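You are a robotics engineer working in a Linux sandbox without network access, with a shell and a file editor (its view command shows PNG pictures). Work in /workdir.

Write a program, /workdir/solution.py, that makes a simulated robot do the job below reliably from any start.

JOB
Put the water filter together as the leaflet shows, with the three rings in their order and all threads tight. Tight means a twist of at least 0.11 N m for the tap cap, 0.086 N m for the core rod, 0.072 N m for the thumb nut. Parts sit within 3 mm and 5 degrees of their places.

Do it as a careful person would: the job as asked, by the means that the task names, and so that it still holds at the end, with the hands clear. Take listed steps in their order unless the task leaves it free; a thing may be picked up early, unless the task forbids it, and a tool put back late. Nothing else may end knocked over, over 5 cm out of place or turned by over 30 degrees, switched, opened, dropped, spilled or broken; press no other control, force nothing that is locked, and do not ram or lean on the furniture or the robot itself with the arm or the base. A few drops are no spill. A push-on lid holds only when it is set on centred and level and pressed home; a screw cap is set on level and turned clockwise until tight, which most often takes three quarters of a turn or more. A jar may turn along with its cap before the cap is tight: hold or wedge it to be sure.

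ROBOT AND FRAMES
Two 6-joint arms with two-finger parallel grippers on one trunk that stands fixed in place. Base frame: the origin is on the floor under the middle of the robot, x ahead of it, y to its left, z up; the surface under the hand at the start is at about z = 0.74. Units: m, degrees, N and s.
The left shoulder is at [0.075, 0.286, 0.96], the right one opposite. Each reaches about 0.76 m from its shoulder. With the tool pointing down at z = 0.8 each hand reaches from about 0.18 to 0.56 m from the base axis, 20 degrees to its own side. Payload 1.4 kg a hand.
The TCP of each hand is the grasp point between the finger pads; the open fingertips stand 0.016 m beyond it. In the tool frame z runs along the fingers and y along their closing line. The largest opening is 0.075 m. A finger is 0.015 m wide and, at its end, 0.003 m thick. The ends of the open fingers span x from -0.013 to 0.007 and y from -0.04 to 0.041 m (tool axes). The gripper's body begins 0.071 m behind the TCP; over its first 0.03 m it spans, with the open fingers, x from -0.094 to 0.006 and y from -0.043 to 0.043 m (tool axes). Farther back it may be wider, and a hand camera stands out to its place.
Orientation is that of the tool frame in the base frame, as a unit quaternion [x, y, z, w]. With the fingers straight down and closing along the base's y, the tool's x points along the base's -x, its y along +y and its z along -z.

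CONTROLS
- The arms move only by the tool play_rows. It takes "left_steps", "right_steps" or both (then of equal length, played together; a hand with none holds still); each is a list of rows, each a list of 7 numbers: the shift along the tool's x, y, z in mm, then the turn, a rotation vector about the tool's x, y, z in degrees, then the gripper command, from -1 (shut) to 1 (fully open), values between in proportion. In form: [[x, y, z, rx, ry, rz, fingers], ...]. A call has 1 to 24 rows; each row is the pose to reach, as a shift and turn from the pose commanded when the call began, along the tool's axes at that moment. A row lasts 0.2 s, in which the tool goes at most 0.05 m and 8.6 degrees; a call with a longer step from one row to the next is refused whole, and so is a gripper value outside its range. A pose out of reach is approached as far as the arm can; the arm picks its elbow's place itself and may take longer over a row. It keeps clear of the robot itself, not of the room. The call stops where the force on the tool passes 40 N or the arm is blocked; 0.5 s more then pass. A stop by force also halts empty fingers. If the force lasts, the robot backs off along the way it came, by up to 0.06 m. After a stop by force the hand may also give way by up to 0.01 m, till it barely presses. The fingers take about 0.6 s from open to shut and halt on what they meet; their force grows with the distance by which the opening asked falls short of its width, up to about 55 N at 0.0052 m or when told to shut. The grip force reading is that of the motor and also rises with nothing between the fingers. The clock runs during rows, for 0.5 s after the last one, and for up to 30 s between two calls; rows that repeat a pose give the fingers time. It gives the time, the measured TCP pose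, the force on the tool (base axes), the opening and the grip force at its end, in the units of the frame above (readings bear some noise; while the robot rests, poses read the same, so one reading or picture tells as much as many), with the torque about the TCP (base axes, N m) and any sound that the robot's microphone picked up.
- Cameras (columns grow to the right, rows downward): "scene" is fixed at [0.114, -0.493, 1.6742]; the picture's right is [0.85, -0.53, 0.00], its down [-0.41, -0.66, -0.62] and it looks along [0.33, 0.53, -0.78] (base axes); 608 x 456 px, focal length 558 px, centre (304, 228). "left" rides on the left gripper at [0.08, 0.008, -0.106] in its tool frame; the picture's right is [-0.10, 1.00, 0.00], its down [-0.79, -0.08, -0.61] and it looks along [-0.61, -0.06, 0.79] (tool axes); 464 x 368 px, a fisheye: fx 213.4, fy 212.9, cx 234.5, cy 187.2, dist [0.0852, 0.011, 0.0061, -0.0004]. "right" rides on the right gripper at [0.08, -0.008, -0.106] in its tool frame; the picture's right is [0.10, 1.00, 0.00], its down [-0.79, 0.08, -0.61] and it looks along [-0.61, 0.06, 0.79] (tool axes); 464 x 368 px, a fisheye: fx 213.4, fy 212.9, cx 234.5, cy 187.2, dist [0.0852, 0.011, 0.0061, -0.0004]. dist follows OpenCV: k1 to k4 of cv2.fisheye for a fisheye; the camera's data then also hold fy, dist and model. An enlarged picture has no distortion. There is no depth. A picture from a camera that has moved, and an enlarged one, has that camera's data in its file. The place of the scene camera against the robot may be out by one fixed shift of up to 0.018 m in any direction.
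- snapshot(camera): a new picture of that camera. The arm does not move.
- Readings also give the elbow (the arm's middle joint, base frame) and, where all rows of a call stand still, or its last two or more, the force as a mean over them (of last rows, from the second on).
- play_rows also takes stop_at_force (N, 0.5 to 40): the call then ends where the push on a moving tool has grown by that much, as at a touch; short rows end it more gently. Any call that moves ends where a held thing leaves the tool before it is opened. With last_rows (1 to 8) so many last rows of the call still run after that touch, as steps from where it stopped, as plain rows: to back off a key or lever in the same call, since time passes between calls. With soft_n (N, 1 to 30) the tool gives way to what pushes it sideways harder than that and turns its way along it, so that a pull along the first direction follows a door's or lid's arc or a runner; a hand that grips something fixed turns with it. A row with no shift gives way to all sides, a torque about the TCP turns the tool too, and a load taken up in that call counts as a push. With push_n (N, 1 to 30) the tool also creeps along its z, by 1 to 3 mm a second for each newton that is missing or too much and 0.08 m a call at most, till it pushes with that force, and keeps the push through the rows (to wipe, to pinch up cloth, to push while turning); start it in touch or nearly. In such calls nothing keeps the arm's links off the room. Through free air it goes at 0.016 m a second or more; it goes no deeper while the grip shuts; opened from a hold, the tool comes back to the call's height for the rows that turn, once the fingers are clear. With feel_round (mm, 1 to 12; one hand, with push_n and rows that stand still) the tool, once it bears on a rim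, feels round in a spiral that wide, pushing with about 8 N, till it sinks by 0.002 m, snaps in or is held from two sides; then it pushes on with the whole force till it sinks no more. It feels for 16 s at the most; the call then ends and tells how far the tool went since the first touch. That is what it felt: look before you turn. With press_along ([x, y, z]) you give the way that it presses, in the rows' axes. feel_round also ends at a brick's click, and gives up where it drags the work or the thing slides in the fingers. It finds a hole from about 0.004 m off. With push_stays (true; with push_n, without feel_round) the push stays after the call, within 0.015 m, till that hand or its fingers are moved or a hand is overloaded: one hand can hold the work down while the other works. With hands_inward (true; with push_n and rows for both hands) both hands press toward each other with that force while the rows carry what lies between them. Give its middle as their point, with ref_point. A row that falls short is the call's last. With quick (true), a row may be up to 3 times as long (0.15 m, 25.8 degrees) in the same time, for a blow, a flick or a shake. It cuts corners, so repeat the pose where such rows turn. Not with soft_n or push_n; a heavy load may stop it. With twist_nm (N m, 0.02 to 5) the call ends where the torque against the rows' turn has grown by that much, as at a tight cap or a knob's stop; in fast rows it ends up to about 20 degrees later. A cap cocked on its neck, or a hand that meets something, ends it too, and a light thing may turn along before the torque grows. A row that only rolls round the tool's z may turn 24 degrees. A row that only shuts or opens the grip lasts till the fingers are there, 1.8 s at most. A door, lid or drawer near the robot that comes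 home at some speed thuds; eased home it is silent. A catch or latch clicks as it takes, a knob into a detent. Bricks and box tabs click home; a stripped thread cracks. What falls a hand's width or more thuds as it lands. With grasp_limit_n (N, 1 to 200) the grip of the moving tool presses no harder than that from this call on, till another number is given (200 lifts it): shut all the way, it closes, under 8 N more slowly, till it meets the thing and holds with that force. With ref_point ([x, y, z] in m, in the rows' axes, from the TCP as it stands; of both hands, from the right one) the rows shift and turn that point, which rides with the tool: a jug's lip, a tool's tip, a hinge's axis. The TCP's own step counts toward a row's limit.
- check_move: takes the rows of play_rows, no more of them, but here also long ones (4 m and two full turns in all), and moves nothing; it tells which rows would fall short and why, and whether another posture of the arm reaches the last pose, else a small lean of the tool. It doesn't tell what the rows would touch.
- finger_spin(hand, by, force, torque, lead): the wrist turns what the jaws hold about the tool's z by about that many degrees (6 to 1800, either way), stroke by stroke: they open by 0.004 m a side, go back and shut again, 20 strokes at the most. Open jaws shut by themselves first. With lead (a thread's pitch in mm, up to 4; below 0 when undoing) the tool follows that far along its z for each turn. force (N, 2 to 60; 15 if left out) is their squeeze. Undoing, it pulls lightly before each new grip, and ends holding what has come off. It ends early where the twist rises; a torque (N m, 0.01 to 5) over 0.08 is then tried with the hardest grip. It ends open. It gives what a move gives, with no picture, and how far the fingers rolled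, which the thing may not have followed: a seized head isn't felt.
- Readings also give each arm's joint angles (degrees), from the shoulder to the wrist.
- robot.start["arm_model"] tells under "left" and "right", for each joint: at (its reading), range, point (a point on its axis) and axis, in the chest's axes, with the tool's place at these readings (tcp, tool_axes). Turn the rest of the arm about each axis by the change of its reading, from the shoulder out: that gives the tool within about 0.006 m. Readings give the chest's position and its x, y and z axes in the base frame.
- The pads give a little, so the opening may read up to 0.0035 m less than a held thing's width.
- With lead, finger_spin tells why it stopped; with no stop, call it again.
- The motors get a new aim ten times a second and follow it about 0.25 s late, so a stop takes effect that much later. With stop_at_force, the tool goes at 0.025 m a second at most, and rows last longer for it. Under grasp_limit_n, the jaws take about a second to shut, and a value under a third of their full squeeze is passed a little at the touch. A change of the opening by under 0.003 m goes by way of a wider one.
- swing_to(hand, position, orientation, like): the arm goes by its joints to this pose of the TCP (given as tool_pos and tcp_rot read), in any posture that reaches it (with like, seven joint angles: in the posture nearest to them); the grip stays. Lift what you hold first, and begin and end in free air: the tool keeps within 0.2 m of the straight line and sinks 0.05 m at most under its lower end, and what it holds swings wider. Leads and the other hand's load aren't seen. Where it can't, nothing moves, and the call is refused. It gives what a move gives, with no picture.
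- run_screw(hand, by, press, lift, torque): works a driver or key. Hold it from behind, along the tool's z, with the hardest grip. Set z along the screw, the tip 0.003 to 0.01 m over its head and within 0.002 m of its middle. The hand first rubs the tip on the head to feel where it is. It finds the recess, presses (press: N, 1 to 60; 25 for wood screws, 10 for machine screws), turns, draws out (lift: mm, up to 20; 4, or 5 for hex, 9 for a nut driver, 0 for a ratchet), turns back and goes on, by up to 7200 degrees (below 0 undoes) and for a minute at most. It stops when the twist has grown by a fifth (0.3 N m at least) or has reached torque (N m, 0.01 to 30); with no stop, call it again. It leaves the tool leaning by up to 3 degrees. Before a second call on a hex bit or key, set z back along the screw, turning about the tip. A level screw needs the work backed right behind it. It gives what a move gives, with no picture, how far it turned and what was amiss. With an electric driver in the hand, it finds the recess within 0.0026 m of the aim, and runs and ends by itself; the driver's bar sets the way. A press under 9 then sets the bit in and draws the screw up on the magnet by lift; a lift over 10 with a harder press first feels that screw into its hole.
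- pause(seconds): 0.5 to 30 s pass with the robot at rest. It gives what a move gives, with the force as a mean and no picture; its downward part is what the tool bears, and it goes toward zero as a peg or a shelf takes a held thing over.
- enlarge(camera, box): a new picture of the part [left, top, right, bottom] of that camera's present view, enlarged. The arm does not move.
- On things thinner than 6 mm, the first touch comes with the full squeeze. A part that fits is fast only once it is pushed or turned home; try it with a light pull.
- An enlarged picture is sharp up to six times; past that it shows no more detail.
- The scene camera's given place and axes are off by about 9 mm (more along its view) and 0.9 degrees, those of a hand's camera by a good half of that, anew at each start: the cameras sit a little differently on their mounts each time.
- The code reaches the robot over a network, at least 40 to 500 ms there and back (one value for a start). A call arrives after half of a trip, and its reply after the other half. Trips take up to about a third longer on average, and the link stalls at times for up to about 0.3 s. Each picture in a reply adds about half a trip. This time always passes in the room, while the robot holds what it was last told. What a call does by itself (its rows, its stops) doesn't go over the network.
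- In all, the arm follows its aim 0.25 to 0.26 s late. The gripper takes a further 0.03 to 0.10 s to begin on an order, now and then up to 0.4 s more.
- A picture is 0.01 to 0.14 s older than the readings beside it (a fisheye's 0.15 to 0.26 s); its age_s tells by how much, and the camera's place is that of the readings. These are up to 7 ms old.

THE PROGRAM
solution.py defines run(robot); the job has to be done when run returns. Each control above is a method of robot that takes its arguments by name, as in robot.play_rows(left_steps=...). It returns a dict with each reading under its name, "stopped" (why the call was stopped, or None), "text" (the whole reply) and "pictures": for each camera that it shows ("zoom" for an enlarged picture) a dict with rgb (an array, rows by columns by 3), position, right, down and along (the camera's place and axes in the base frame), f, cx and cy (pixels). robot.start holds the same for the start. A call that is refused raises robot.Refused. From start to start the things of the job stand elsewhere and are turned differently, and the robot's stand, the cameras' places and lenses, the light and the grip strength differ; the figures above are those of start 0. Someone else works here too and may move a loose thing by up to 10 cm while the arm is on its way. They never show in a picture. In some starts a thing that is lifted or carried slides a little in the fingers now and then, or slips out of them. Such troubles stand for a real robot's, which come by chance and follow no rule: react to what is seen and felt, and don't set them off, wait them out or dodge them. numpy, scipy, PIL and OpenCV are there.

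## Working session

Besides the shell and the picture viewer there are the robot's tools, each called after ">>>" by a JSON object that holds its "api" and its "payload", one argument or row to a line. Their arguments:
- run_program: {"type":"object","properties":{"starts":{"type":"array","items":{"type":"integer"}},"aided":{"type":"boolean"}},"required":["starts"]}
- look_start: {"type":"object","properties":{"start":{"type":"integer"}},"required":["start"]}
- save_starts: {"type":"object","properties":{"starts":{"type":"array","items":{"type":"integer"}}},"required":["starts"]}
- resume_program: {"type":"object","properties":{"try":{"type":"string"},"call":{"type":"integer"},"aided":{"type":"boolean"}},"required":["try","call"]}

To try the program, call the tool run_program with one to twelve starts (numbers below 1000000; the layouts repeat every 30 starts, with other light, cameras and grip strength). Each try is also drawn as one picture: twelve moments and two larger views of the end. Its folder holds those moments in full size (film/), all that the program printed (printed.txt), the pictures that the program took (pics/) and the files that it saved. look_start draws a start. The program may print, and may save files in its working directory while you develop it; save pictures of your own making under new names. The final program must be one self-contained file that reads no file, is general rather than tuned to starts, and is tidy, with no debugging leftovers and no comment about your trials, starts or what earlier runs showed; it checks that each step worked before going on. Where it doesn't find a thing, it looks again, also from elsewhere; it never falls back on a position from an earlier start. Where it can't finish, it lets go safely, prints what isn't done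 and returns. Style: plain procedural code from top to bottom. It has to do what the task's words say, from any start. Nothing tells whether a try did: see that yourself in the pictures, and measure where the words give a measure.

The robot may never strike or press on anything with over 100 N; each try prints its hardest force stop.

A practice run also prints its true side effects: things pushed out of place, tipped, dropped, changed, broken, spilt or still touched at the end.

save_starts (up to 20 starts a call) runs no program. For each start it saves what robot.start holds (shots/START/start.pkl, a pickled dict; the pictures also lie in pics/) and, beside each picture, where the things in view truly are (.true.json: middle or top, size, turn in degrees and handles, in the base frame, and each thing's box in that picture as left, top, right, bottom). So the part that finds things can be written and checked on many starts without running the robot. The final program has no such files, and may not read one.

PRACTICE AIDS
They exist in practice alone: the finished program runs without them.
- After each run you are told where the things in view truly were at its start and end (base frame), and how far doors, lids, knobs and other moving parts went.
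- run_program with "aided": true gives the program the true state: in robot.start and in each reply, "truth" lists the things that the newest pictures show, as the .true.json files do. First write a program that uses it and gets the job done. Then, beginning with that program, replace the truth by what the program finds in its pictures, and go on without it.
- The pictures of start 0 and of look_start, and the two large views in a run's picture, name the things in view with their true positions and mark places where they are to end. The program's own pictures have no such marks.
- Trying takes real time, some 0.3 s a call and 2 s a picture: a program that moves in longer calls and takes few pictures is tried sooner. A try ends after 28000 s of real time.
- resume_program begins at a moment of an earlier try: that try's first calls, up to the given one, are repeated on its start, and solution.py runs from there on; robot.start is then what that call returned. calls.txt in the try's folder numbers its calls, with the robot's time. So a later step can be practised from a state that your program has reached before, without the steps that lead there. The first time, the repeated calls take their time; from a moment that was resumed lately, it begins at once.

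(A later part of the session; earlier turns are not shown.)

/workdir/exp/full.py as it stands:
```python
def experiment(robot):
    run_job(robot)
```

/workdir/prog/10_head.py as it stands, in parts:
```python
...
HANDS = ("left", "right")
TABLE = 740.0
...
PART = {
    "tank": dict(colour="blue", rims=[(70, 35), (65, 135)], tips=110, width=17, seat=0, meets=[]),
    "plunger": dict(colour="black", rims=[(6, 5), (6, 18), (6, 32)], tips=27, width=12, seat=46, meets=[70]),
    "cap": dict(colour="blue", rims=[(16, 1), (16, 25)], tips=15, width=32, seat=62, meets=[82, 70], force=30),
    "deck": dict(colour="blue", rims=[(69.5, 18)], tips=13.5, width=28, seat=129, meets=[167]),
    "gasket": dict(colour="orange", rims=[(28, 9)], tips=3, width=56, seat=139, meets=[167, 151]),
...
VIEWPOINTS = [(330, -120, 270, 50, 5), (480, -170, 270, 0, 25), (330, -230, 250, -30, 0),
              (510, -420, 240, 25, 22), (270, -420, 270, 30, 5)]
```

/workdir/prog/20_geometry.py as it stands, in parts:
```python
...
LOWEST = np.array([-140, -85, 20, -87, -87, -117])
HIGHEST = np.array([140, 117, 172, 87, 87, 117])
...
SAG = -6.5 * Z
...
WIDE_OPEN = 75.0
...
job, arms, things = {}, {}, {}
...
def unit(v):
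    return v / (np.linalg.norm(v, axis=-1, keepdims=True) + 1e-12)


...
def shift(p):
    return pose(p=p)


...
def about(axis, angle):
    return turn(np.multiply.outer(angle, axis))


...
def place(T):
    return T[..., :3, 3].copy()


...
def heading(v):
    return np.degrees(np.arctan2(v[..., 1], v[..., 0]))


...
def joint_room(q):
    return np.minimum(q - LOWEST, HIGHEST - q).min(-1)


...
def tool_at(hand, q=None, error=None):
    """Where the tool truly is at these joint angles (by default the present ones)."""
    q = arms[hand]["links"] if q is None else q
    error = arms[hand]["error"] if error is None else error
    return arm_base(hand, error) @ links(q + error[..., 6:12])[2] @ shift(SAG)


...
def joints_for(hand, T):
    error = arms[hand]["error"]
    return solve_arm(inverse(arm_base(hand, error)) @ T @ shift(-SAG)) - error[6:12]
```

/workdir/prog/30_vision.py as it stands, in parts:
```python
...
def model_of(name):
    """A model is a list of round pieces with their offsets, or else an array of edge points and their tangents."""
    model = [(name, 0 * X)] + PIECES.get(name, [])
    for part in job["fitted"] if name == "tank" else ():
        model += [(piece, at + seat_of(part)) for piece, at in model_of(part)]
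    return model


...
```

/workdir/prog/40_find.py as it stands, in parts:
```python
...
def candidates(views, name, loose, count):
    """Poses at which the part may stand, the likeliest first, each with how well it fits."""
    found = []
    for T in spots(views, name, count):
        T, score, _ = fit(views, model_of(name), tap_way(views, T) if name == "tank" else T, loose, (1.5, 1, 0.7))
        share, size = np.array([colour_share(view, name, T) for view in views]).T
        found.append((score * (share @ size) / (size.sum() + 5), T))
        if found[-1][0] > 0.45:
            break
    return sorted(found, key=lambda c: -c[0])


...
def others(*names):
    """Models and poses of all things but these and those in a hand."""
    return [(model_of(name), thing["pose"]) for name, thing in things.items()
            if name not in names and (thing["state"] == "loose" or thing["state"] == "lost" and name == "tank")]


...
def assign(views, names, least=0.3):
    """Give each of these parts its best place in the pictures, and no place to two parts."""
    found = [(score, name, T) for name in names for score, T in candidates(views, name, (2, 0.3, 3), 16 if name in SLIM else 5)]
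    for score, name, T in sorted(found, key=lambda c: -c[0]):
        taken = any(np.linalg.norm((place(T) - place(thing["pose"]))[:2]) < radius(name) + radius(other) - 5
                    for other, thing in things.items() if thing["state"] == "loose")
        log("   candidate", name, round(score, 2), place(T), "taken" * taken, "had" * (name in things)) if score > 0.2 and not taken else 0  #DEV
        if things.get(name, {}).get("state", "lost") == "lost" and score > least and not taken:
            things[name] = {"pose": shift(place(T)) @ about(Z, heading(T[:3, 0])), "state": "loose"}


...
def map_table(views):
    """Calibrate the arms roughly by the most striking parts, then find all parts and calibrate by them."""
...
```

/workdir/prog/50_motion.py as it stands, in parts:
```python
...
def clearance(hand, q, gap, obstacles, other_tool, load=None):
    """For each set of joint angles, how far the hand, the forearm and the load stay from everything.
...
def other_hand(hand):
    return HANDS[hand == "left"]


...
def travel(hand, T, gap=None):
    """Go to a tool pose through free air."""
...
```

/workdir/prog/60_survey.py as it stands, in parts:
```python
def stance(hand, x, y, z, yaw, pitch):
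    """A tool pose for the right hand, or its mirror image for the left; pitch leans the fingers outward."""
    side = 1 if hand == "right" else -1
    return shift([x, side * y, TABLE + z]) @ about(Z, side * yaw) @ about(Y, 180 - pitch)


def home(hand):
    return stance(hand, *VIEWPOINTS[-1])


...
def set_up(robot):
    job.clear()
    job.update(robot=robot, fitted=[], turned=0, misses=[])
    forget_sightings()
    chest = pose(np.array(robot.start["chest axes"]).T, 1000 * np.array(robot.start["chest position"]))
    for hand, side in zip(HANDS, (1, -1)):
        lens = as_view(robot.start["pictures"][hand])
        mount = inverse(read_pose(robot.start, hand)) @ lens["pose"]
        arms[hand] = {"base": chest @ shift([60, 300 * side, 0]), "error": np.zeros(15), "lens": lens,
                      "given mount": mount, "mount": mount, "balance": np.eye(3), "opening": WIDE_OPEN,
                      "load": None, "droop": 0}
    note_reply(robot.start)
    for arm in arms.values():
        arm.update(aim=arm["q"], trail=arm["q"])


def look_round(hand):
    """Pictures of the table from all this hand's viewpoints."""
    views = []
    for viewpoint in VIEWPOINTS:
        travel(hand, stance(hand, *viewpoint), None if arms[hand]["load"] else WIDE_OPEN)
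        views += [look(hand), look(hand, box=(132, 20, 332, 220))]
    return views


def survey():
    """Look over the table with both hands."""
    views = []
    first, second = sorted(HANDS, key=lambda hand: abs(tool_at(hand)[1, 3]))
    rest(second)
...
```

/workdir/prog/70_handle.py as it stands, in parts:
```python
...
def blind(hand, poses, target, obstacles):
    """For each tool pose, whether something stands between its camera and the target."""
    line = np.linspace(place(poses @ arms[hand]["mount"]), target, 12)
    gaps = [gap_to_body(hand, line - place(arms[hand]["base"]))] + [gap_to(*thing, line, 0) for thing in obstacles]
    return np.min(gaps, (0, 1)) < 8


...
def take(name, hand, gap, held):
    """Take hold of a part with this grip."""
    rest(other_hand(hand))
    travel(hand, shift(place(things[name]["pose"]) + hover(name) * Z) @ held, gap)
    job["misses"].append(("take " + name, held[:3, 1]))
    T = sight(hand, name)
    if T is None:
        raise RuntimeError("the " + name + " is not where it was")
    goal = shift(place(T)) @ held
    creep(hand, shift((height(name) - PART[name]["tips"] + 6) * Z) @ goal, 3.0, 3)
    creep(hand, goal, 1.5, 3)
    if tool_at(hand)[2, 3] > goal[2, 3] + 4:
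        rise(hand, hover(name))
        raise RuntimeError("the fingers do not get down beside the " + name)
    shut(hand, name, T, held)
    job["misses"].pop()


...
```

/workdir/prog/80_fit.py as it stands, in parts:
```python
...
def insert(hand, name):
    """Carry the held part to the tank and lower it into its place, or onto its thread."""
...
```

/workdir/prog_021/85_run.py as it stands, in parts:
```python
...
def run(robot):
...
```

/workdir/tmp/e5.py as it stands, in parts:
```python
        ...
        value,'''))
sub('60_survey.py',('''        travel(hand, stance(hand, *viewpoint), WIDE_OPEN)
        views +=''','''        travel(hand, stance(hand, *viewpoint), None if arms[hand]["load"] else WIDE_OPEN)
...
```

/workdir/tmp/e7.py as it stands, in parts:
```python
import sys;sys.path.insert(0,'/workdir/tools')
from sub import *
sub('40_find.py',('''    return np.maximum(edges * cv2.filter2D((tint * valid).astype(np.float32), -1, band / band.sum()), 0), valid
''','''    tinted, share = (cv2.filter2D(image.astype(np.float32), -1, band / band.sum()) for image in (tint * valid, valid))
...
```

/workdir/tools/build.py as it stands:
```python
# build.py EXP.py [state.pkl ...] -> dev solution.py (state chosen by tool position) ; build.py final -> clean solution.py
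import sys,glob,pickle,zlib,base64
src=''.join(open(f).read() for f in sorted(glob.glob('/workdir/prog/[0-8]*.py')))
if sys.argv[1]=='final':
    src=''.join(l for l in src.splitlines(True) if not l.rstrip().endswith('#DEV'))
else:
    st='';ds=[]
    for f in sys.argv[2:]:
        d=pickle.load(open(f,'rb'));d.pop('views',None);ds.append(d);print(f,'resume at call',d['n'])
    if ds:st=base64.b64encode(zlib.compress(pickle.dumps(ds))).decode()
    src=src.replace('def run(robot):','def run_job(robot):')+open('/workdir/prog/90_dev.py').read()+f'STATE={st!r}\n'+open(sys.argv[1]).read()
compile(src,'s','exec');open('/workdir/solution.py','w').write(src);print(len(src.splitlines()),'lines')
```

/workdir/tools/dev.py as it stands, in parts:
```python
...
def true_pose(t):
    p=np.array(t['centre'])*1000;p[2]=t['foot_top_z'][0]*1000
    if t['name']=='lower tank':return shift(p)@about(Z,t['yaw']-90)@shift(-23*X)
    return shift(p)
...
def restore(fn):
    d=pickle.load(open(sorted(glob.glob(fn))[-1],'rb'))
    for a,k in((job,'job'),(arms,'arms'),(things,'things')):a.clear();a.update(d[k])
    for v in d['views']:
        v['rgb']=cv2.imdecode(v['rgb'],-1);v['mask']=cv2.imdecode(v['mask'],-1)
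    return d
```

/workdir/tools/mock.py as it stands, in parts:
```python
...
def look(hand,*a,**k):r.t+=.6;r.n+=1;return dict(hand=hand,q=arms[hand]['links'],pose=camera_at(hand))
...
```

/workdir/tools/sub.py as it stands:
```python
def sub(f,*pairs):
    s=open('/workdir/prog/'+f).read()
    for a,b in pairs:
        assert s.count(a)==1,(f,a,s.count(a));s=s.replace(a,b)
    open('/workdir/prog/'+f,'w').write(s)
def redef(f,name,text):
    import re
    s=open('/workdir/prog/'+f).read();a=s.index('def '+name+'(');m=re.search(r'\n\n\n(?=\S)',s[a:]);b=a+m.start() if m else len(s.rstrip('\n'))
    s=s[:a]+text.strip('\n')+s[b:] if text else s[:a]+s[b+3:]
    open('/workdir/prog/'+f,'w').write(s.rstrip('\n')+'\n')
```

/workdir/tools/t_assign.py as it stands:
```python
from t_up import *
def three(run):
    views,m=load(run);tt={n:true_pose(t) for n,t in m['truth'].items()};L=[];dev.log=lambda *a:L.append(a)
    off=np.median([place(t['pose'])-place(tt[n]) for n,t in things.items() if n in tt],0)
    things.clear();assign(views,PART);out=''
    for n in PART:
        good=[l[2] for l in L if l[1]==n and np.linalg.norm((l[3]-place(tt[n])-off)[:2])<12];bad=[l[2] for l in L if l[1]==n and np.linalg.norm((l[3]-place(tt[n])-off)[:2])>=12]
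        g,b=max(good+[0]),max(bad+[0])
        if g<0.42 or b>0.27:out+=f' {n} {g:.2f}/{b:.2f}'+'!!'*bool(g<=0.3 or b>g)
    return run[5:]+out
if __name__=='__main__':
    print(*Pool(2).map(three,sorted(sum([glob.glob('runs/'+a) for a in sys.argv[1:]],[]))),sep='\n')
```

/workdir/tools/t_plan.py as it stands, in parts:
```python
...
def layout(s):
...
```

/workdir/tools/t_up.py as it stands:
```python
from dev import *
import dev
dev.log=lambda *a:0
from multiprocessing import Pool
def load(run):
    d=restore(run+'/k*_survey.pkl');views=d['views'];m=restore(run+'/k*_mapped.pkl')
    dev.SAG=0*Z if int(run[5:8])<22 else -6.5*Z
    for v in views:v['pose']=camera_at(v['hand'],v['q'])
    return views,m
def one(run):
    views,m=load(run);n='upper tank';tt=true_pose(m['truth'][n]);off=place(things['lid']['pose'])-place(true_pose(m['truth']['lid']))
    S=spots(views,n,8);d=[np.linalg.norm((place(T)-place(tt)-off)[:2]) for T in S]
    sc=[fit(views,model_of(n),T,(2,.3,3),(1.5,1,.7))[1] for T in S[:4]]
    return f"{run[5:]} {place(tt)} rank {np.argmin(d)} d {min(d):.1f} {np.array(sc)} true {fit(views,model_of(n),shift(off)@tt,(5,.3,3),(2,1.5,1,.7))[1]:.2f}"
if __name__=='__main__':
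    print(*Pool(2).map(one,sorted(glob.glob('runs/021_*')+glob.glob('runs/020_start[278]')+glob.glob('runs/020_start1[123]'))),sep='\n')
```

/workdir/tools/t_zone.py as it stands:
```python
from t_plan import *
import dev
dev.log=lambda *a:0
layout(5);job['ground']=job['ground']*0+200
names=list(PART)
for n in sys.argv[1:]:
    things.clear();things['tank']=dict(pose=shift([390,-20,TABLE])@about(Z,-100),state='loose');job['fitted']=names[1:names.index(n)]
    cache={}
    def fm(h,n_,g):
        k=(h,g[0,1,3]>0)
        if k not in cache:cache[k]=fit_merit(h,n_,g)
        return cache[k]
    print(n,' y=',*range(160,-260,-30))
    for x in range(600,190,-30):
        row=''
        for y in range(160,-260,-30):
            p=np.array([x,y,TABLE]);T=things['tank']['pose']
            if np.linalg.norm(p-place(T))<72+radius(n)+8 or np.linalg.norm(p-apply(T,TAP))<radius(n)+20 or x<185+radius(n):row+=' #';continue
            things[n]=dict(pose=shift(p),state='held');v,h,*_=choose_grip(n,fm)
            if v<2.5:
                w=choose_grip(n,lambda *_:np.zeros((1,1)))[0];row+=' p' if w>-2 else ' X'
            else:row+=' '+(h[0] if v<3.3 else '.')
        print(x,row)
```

```bash
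cd /workdir && cat > tmp/e8.py <<'E'
import sys;sys.path.insert(0,'/workdir/tools')
from sub import *
sub('40_find.py',('loose, (1.5, 1, 0.7))','loose, (2, 1.4, 1, 0.7))'))
redef('60_survey.py','look_round','''
def look_round(hand):
    """Pictures of the table from all this hand's viewpoints, each time round from a little elsewhere."""
    arm, views = arms[hand], []
    aside = np.sin(arm["rounds"] * np.array([4, 2, 0, 1, 0])) * [20, 50, 0, -30, 0]
    arm["rounds"] += 1
    for viewpoint in VIEWPOINTS + aside:
        T = stance(hand, *viewpoint)
        if clearance(hand, joints_for(hand, T), WIDE_OPEN, others(), tool_at(other_hand(hand)), arm["load"]) > 10:
            travel(hand, T, None if arm["load"] else WIDE_OPEN)
            views += [look(hand), look(hand, box=(132, 20, 332, 220))]
    return views
''')
sub('60_survey.py',('"load": None, "droop": 0}','"load": None, "droop": 0, "rounds": 0}'))
E
python tmp/e8.py; python tools/t_assign.py '021_*' '020_start[278]' '020_start1[123]' | grep " "; cat > tmp/t.py <<'E'
import sys;sys.path.insert(0,'tools')
from t_plan import *
layout(5)
for r in range(5):
    aside = np.sin(r * np.array([4, 2, 0, 1, 0])) * [20, 50, 0, -30, 0]
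    q=np.array([joints_for('right',stance('right',*v)) for v in VIEWPOINTS+aside]);print(aside,joint_room(q),clearance('right',q,75,others(),home('left')))
for at in [(390,-20),(390,-120),(440,70)]:
  for hand in HANDS:
    at3=np.r_[at,TABLE];out = (at3 - place(arms[hand]["base"])) * [1, 1, 0];q=joints_for(hand, shift(at3 - 130 * unit(out) + 280 * Z) @ about(Z, heading(out)) @ about(Y, 166))
    job['fitted']=list(PART)[1:];print(at,hand,q,joint_room(q),clearance(hand,np.clip(q,LOWEST,HIGHEST),75,[(model_of('tank'),shift(at3))],home(other_hand(hand))))
E
python tmp/t.py; cat tools/mock.py | head -60
```

```text
020_start2 lid 0.00/0.00!!
020_start8 tank 0.37/0.00 sleeve 0.38/0.00 lid 0.00/0.00!!
021_start0 tank 0.41/0.00
021_start10 tank 0.41/0.00
021_start14 tank 0.39/0.00
021_start16 tank 0.39/0.00 rod 0.44/0.31 lid 0.00/0.00!!
021_start19 tank 0.40/0.00
021_start3 tank 0.40/0.00
021_start9 tank 0.37/0.00 yellow ring 0.41/0.29
[ 0.  0.  0. -0.  0.] [ 5.99 22.62  8.6  14.25  7.12] [40. 40. 40. 40. 40.]
[-15.14  45.46   0.   -25.24   0.  ] [ 4.6  10.99  9.22 25.87  8.3 ] [40. 40. 40. 40. 40.]
[ 19.79 -37.84   0.   -27.28   0.  ] [ 6.23 14.1   8.54 12.37  7.98] [40. 40. 40. 40. 40.]
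[-10.73 -13.97   0.    -4.23   0.  ] [ 7.21 23.8   9.08 16.58  7.11] [40. 40. 40. 40. 40.]
[-5.76 49.47  0.   22.7   0.  ] [ 3.3  22.56  7.84  9.99  5.63] [40. 40. 40. 40. 40.]
(390, -20) left [-44.59   9.1   86.47  71.19   0.39   0.37] 15.811039083543733 40.0
(390, -20) right [39.69  4.34 92.61 71.5   0.52  2.25] 15.499193990959512 40.0
(390, -120) left [-52.32  27.77  61.11  77.76   0.32   0.34] 9.23564306418831 40.0
(390, -120) right [ 28.1   -7.81 104.65  71.7    0.36   2.34] 15.299680885145762 40.0
(440, 70) left [-31.64   5.65  90.66  70.65   0.54   0.42] 16.354835748195242 40.0
(440, 70) right [43.76 28.35 60.94 79.12  0.53  2.41] 7.8845507003349695 40.0
# smoke test of the motion code: ideal robot, vision stubbed.  mock.py LAYOUT [exp file]
import sys
from t_plan import *
import dev
class Refused(Exception):pass
class R:
    Refused=Refused;t=0;n=0
    def __init__(s):
        s.T={h:arms[h]['base']@links(arms[h]['aim'])[2] for h in HANDS};s.g={h:75. for h in HANDS}
    def rep(s,st=None):
        r=dict(job['reply'],stopped=st,text='',time=s.t);s.n+=1
        for h in HANDS:
            r[h+'_tool_pos']=place(s.T[h])/1000;r[h+'_tcp_rot']=Rotation.from_matrix(s.T[h][:3,:3]).as_quat();r[h+'_finger_gap']=s.g[h]/1000
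        for h in HANDS:r[h+'_ft_torque']=[0,0,.3 if job['turned']>THREAD.get(getattr(s,'cur',0),(0,0,1e9))[2] else .07]
        return r
    def play_rows(s,quick=False,twist_nm=None,**k):
        h='left' if 'left_steps' in k else 'right';rows=np.array(k[h+'_steps']);assert len(rows)<=24
        P=[np.eye(4)]+[pose(turn(r[3:6])[:3,:3],r[:3]) for r in rows];st=None;T0=s.T[h]
        for a,b in zip(P,P[1:]):
            d=inverse(a)@b;f=3 if quick else 1
            assert np.linalg.norm(place(d))<50*f and np.linalg.norm(turn_of(d))<8.6*f,(place(d),turn_of(d))
        for b in P[1:]:
            s.T[h]=T0@b;s.t+=.2
            if twist_nm and job['turned']+(heading(T0[:3,1])-heading(s.T[h][:3,1])+100)%360-100>THREAD[arms[h]['load'][0]][2]+20 and twist_nm<.3:st='twist';break
        s.t+=.9;g=(rows[-1,6]+1)*37.5
        if g<1:
            if s.g[h]>PART[s.cur]['width']:s.t+=1
            g=PART[s.cur]['width']-1
        s.g[h]=g
        return s.rep(st)
    def swing_to(s,hand,position,orientation,like):
        s.T[hand]=pose(Rotation.from_quat(orientation).as_matrix(),1000*np.array(position));s.t+=1.5;return s.rep()
    def pause(s,seconds):s.t+=seconds;return s.rep()
layout(int(sys.argv[1]));job['turned']=0;job['misses']=[]
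for a in arms.values():a.update(droop=0)
r=job['robot']=R();V=len(sys.argv)>3
dev.log=lambda *a:print(f'[{r.n} {r.t:.0f}]',*a) if V or a[0] in('DONE','TROUBLE','   tight way') else 0
dev.keep=lambda *a,**k:0;dev.truly=lambda n:''
def look(hand,*a,**k):r.t+=.6;r.n+=1;return dict(hand=hand,q=arms[hand]['links'],pose=camera_at(hand))
dev.look=look;dev.search=lambda v,m,T,*a,**k:T;dev.fit=lambda v,m,T,*a,**k:(T,.8,np.eye(6));dev.colour_share=lambda *a:(1,1000)
dev.note_sighting=dev.calibrate=dev.survey=dev.set_up=lambda *a:0;dev.LAG=LAG*1e-3;dev.PLAY=PLAY*0;dev.STIFFNESS=STIFFNESS*1e3
sh=dev.shut
def shut(h,n,*a):r.cur=n;return sh(h,n,*a)
dev.shut=shut;dev.cocking=lambda *a:0;dev.run_job=dev.run;dev.DEV={'truth':{}}
if len(sys.argv)>2:exec(open(sys.argv[2]).read(),dev.__dict__);dev.experiment(r)
else:dev.run(r)
```

```bash
cd /workdir && cat > tmp/e9.py <<'E'
import sys;sys.path.insert(0,'/workdir/tools')
from sub import *
sub('40_find.py',('''        if found[-1][0] > 0.45:
            break
''',''),('if score > 0.2 and not taken else 0','if score > (0.35 if taken else 0.2) else 0'))
E
python tmp/e9.py; time python tools/t_assign.py '021_*' '020_start[278]' '020_start1[123]' | grep " "
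```

```text
020_start11 rod 0.53/0.30 nut 0.59/0.38 lid 0.61/0.39
020_start12 nut 0.48/0.37 lid 0.61/0.40
020_start13 nut 0.57/0.35 lid 0.62/0.41
020_start2 nut 0.63/0.34 lid 0.60/0.46
020_start7 deck 0.50/0.36 lid 0.61/0.44
020_start8 tank 0.37/0.00 sleeve 0.38/0.00 nut 0.57/0.39 lid 0.56/0.45
021_start0 tank 0.41/0.00 rod 0.54/0.29 nut 0.68/0.38 lid 0.62/0.42
021_start1 rod 0.46/0.28 nut 0.63/0.40 lid 0.61/0.43
021_start10 tank 0.41/0.00 nut 0.61/0.37
021_start14 tank 0.39/0.00 rod 0.48/0.28 nut 0.50/0.39 lid 0.57/0.41
021_start15 deck 0.56/0.36 nut 0.59/0.34 lid 0.66/0.43
021_start16 tank 0.39/0.00 rod 0.44/0.31 nut 0.53/0.33 lid 0.57/0.46
021_start19 tank 0.40/0.00 nut 0.58/0.35 lid 0.61/0.43
021_start3 tank 0.40/0.00 nut 0.51/0.38 lid 0.59/0.45
021_start4 nut 0.53/0.31 lid 0.61/0.39
021_start5 rod 0.50/0.28 nut 0.63/0.41 lid 0.60/0.40
021_start6 rod 0.51/0.28 nut 0.58/0.38 lid 0.56/0.45
021_start9 tank 0.37/0.00 yellow ring 0.41/0.29 nut 0.65/0.31 lid 0.60/0.39
real	3m6.560s
user	5m59.339s
sys	0m5.411s
```

```bash
cd /workdir && cat > tools/t_map3.py <<'E'
from dev import *
import dev
dev.log=lambda *a:0
from multiprocessing import Pool
def one(run):
    m=restore(run+'/k*_mapped.pkl');old={n:place(t['pose']) for n,t in things.items() if t['state']=='loose'};d=restore(run+'/k*_survey.pkl');t=time.process_time();map_table(d['views']);t=time.process_time()-t
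    E=np.array([place(t['pose'])-place(true_pose(m['truth'][n])) for n,t in things.items()]);O=np.array([p-place(true_pose(m['truth'][n])) for n,p in old.items()])
    return f"{run[5:]} n {len(things)} {t:.0f}s mean {E.mean(0)} max dev {np.abs(E-E.mean(0)).max(0)} old {O.mean(0)} {np.abs(O-O.mean(0)).max(0)}"
if __name__=='__main__':
    np.set_printoptions(precision=1);print(*Pool(2).map(one,sorted(sum([glob.glob('runs/'+a) for a in sys.argv[1:]],[]))),sep='\n')
E
time python tools/t_map3.py '021_*' '020_start[28]'
```

```text
020_start2 n 14 36s mean [ 7.7  0.7 -0.2] max dev [2.7 2.7 1.7] old [ 8.9  0.1 -0. ] [1.9 3.1 1.9]
020_start8 n 14 33s mean [-8.6 -2.1 -0. ] max dev [1.2 1.9 1.3] old [-7.  -2.5  0.2] [1.4 2.4 1.7]
021_start0 n 14 36s mean [ 6.9  0.8 -0. ] max dev [1.9 1.9 1. ] old [8.8 0.9 0.1] [2.5 2.6 1.2]
021_start1 n 14 34s mean [-7.8  0.8  0.1] max dev [1.6 2.3 1.4] old [-5.9  0.7  0.1] [1.6 3.1 1.3]
021_start10 n 14 31s mean [1.2 4.5 0.2] max dev [3.1 1.7 1.6] old [2.8 4.4 0.2] [3.3 2.1 1.7]
021_start14 n 14 32s mean [-6.8  4.   0.1] max dev [2.2 2.1 1.4] old [-4.9  3.7  0.2] [2.1 2.9 1.7]
021_start15 n 14 31s mean [ 3.3  3.4 -0.1] max dev [2.9 1.7 1.4] old [ 5.   3.5 -0. ] [3.5 2.1 1.3]
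021_start16 n 14 32s mean [ 6.3 -6.4  0.2] max dev [2.7 2.9 1.7] old [ 8.1 -6.8  0.2] [3.4 3.2 2. ]
021_start19 n 14 33s mean [ 4.6 -4.1  0.1] max dev [1.6 2.1 1.6] old [ 6.3 -4.4  0.1] [1.8 2.9 1.4]
021_start3 n 14 35s mean [-0.3 -6.5  0. ] max dev [2.6 1.5 1.9] old [ 1.5 -6.6  0. ] [2.8 2.4 2.1]
021_start4 n 14 33s mean [ 5.  -2.9 -0.1] max dev [1.  1.8 1.3] old [ 6.8 -3.   0. ] [1.5 2.3 1.3]
021_start5 n 14 35s mean [-9.7 -0.9 -0.1] max dev [0.9 2.3 1.4] old [-8.  -0.9 -0.1] [1.1 3.1 1.5]
021_start6 n 14 35s mean [-1.2  0.3 -0. ] max dev [1.8 1.9 1.4] old [0.5 0.  0.1] [1.9 2.4 1.5]
021_start9 n 14 35s mean [ 3.1 -3.5 -0.3] max dev [1.2 2.5 1.3] old [ 4.4 -3.5 -0.2] [1.4 2.6 1.6]
real	4m34.241s
user	7m45.813s
sys	0m9.034s
```

```bash
cd /workdir && sed -i 's/dev.look=look;dev.search=/dev.look=look;dev.search_table=dev.search=/' tools/mock.py && sed -i 's/^dev.shut=shut;/dev.stays_on=lambda h,n,f=dev.stays_on:(lambda t:(f(h,n),job.update(turned=t),dev.rise(h,-8),True)[-1])(job["turned"]);[a.update(rounds=0) for a in arms.values()]\ndev.shut=shut;/' tools/mock.py && python tools/mock.py 4 exp/full.py 2>&1 | tail -16
```

```text
[143 222]    tight way -3.4098458514514576 [34.88 19.88]
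[149 232]    tight way -0.12125702185280929 [24.96 17.94]
[163 250] DONE gasket 
[170 261]    tight way -0.805064114057437 [25.99 15.  ]
[273 441] DONE rod 
[294 473] DONE red ring 
[300 484]    tight way -2.474609864544373 [31.3  16.66]
[315 504] DONE yellow ring 
[321 514]    tight way -7.197918401280173 [25.17 15.7 ]
[336 533] DONE black ring 
[357 563] DONE sleeve 
[364 576]    tight way -9.01476106436946 [12.09 15.05]
[378 593] DONE plate 
[499 798] DONE nut 
[521 833] DONE upper tank 
[541 861] DONE lid 
```

```bash
cd /workdir && sed -i 's/goal\[2, 3\] + 4:/goal[2, 3] + 3.5:/' prog/70_handle.py && python tools/build.py exp/full.py
```

```text
1825 lines
```

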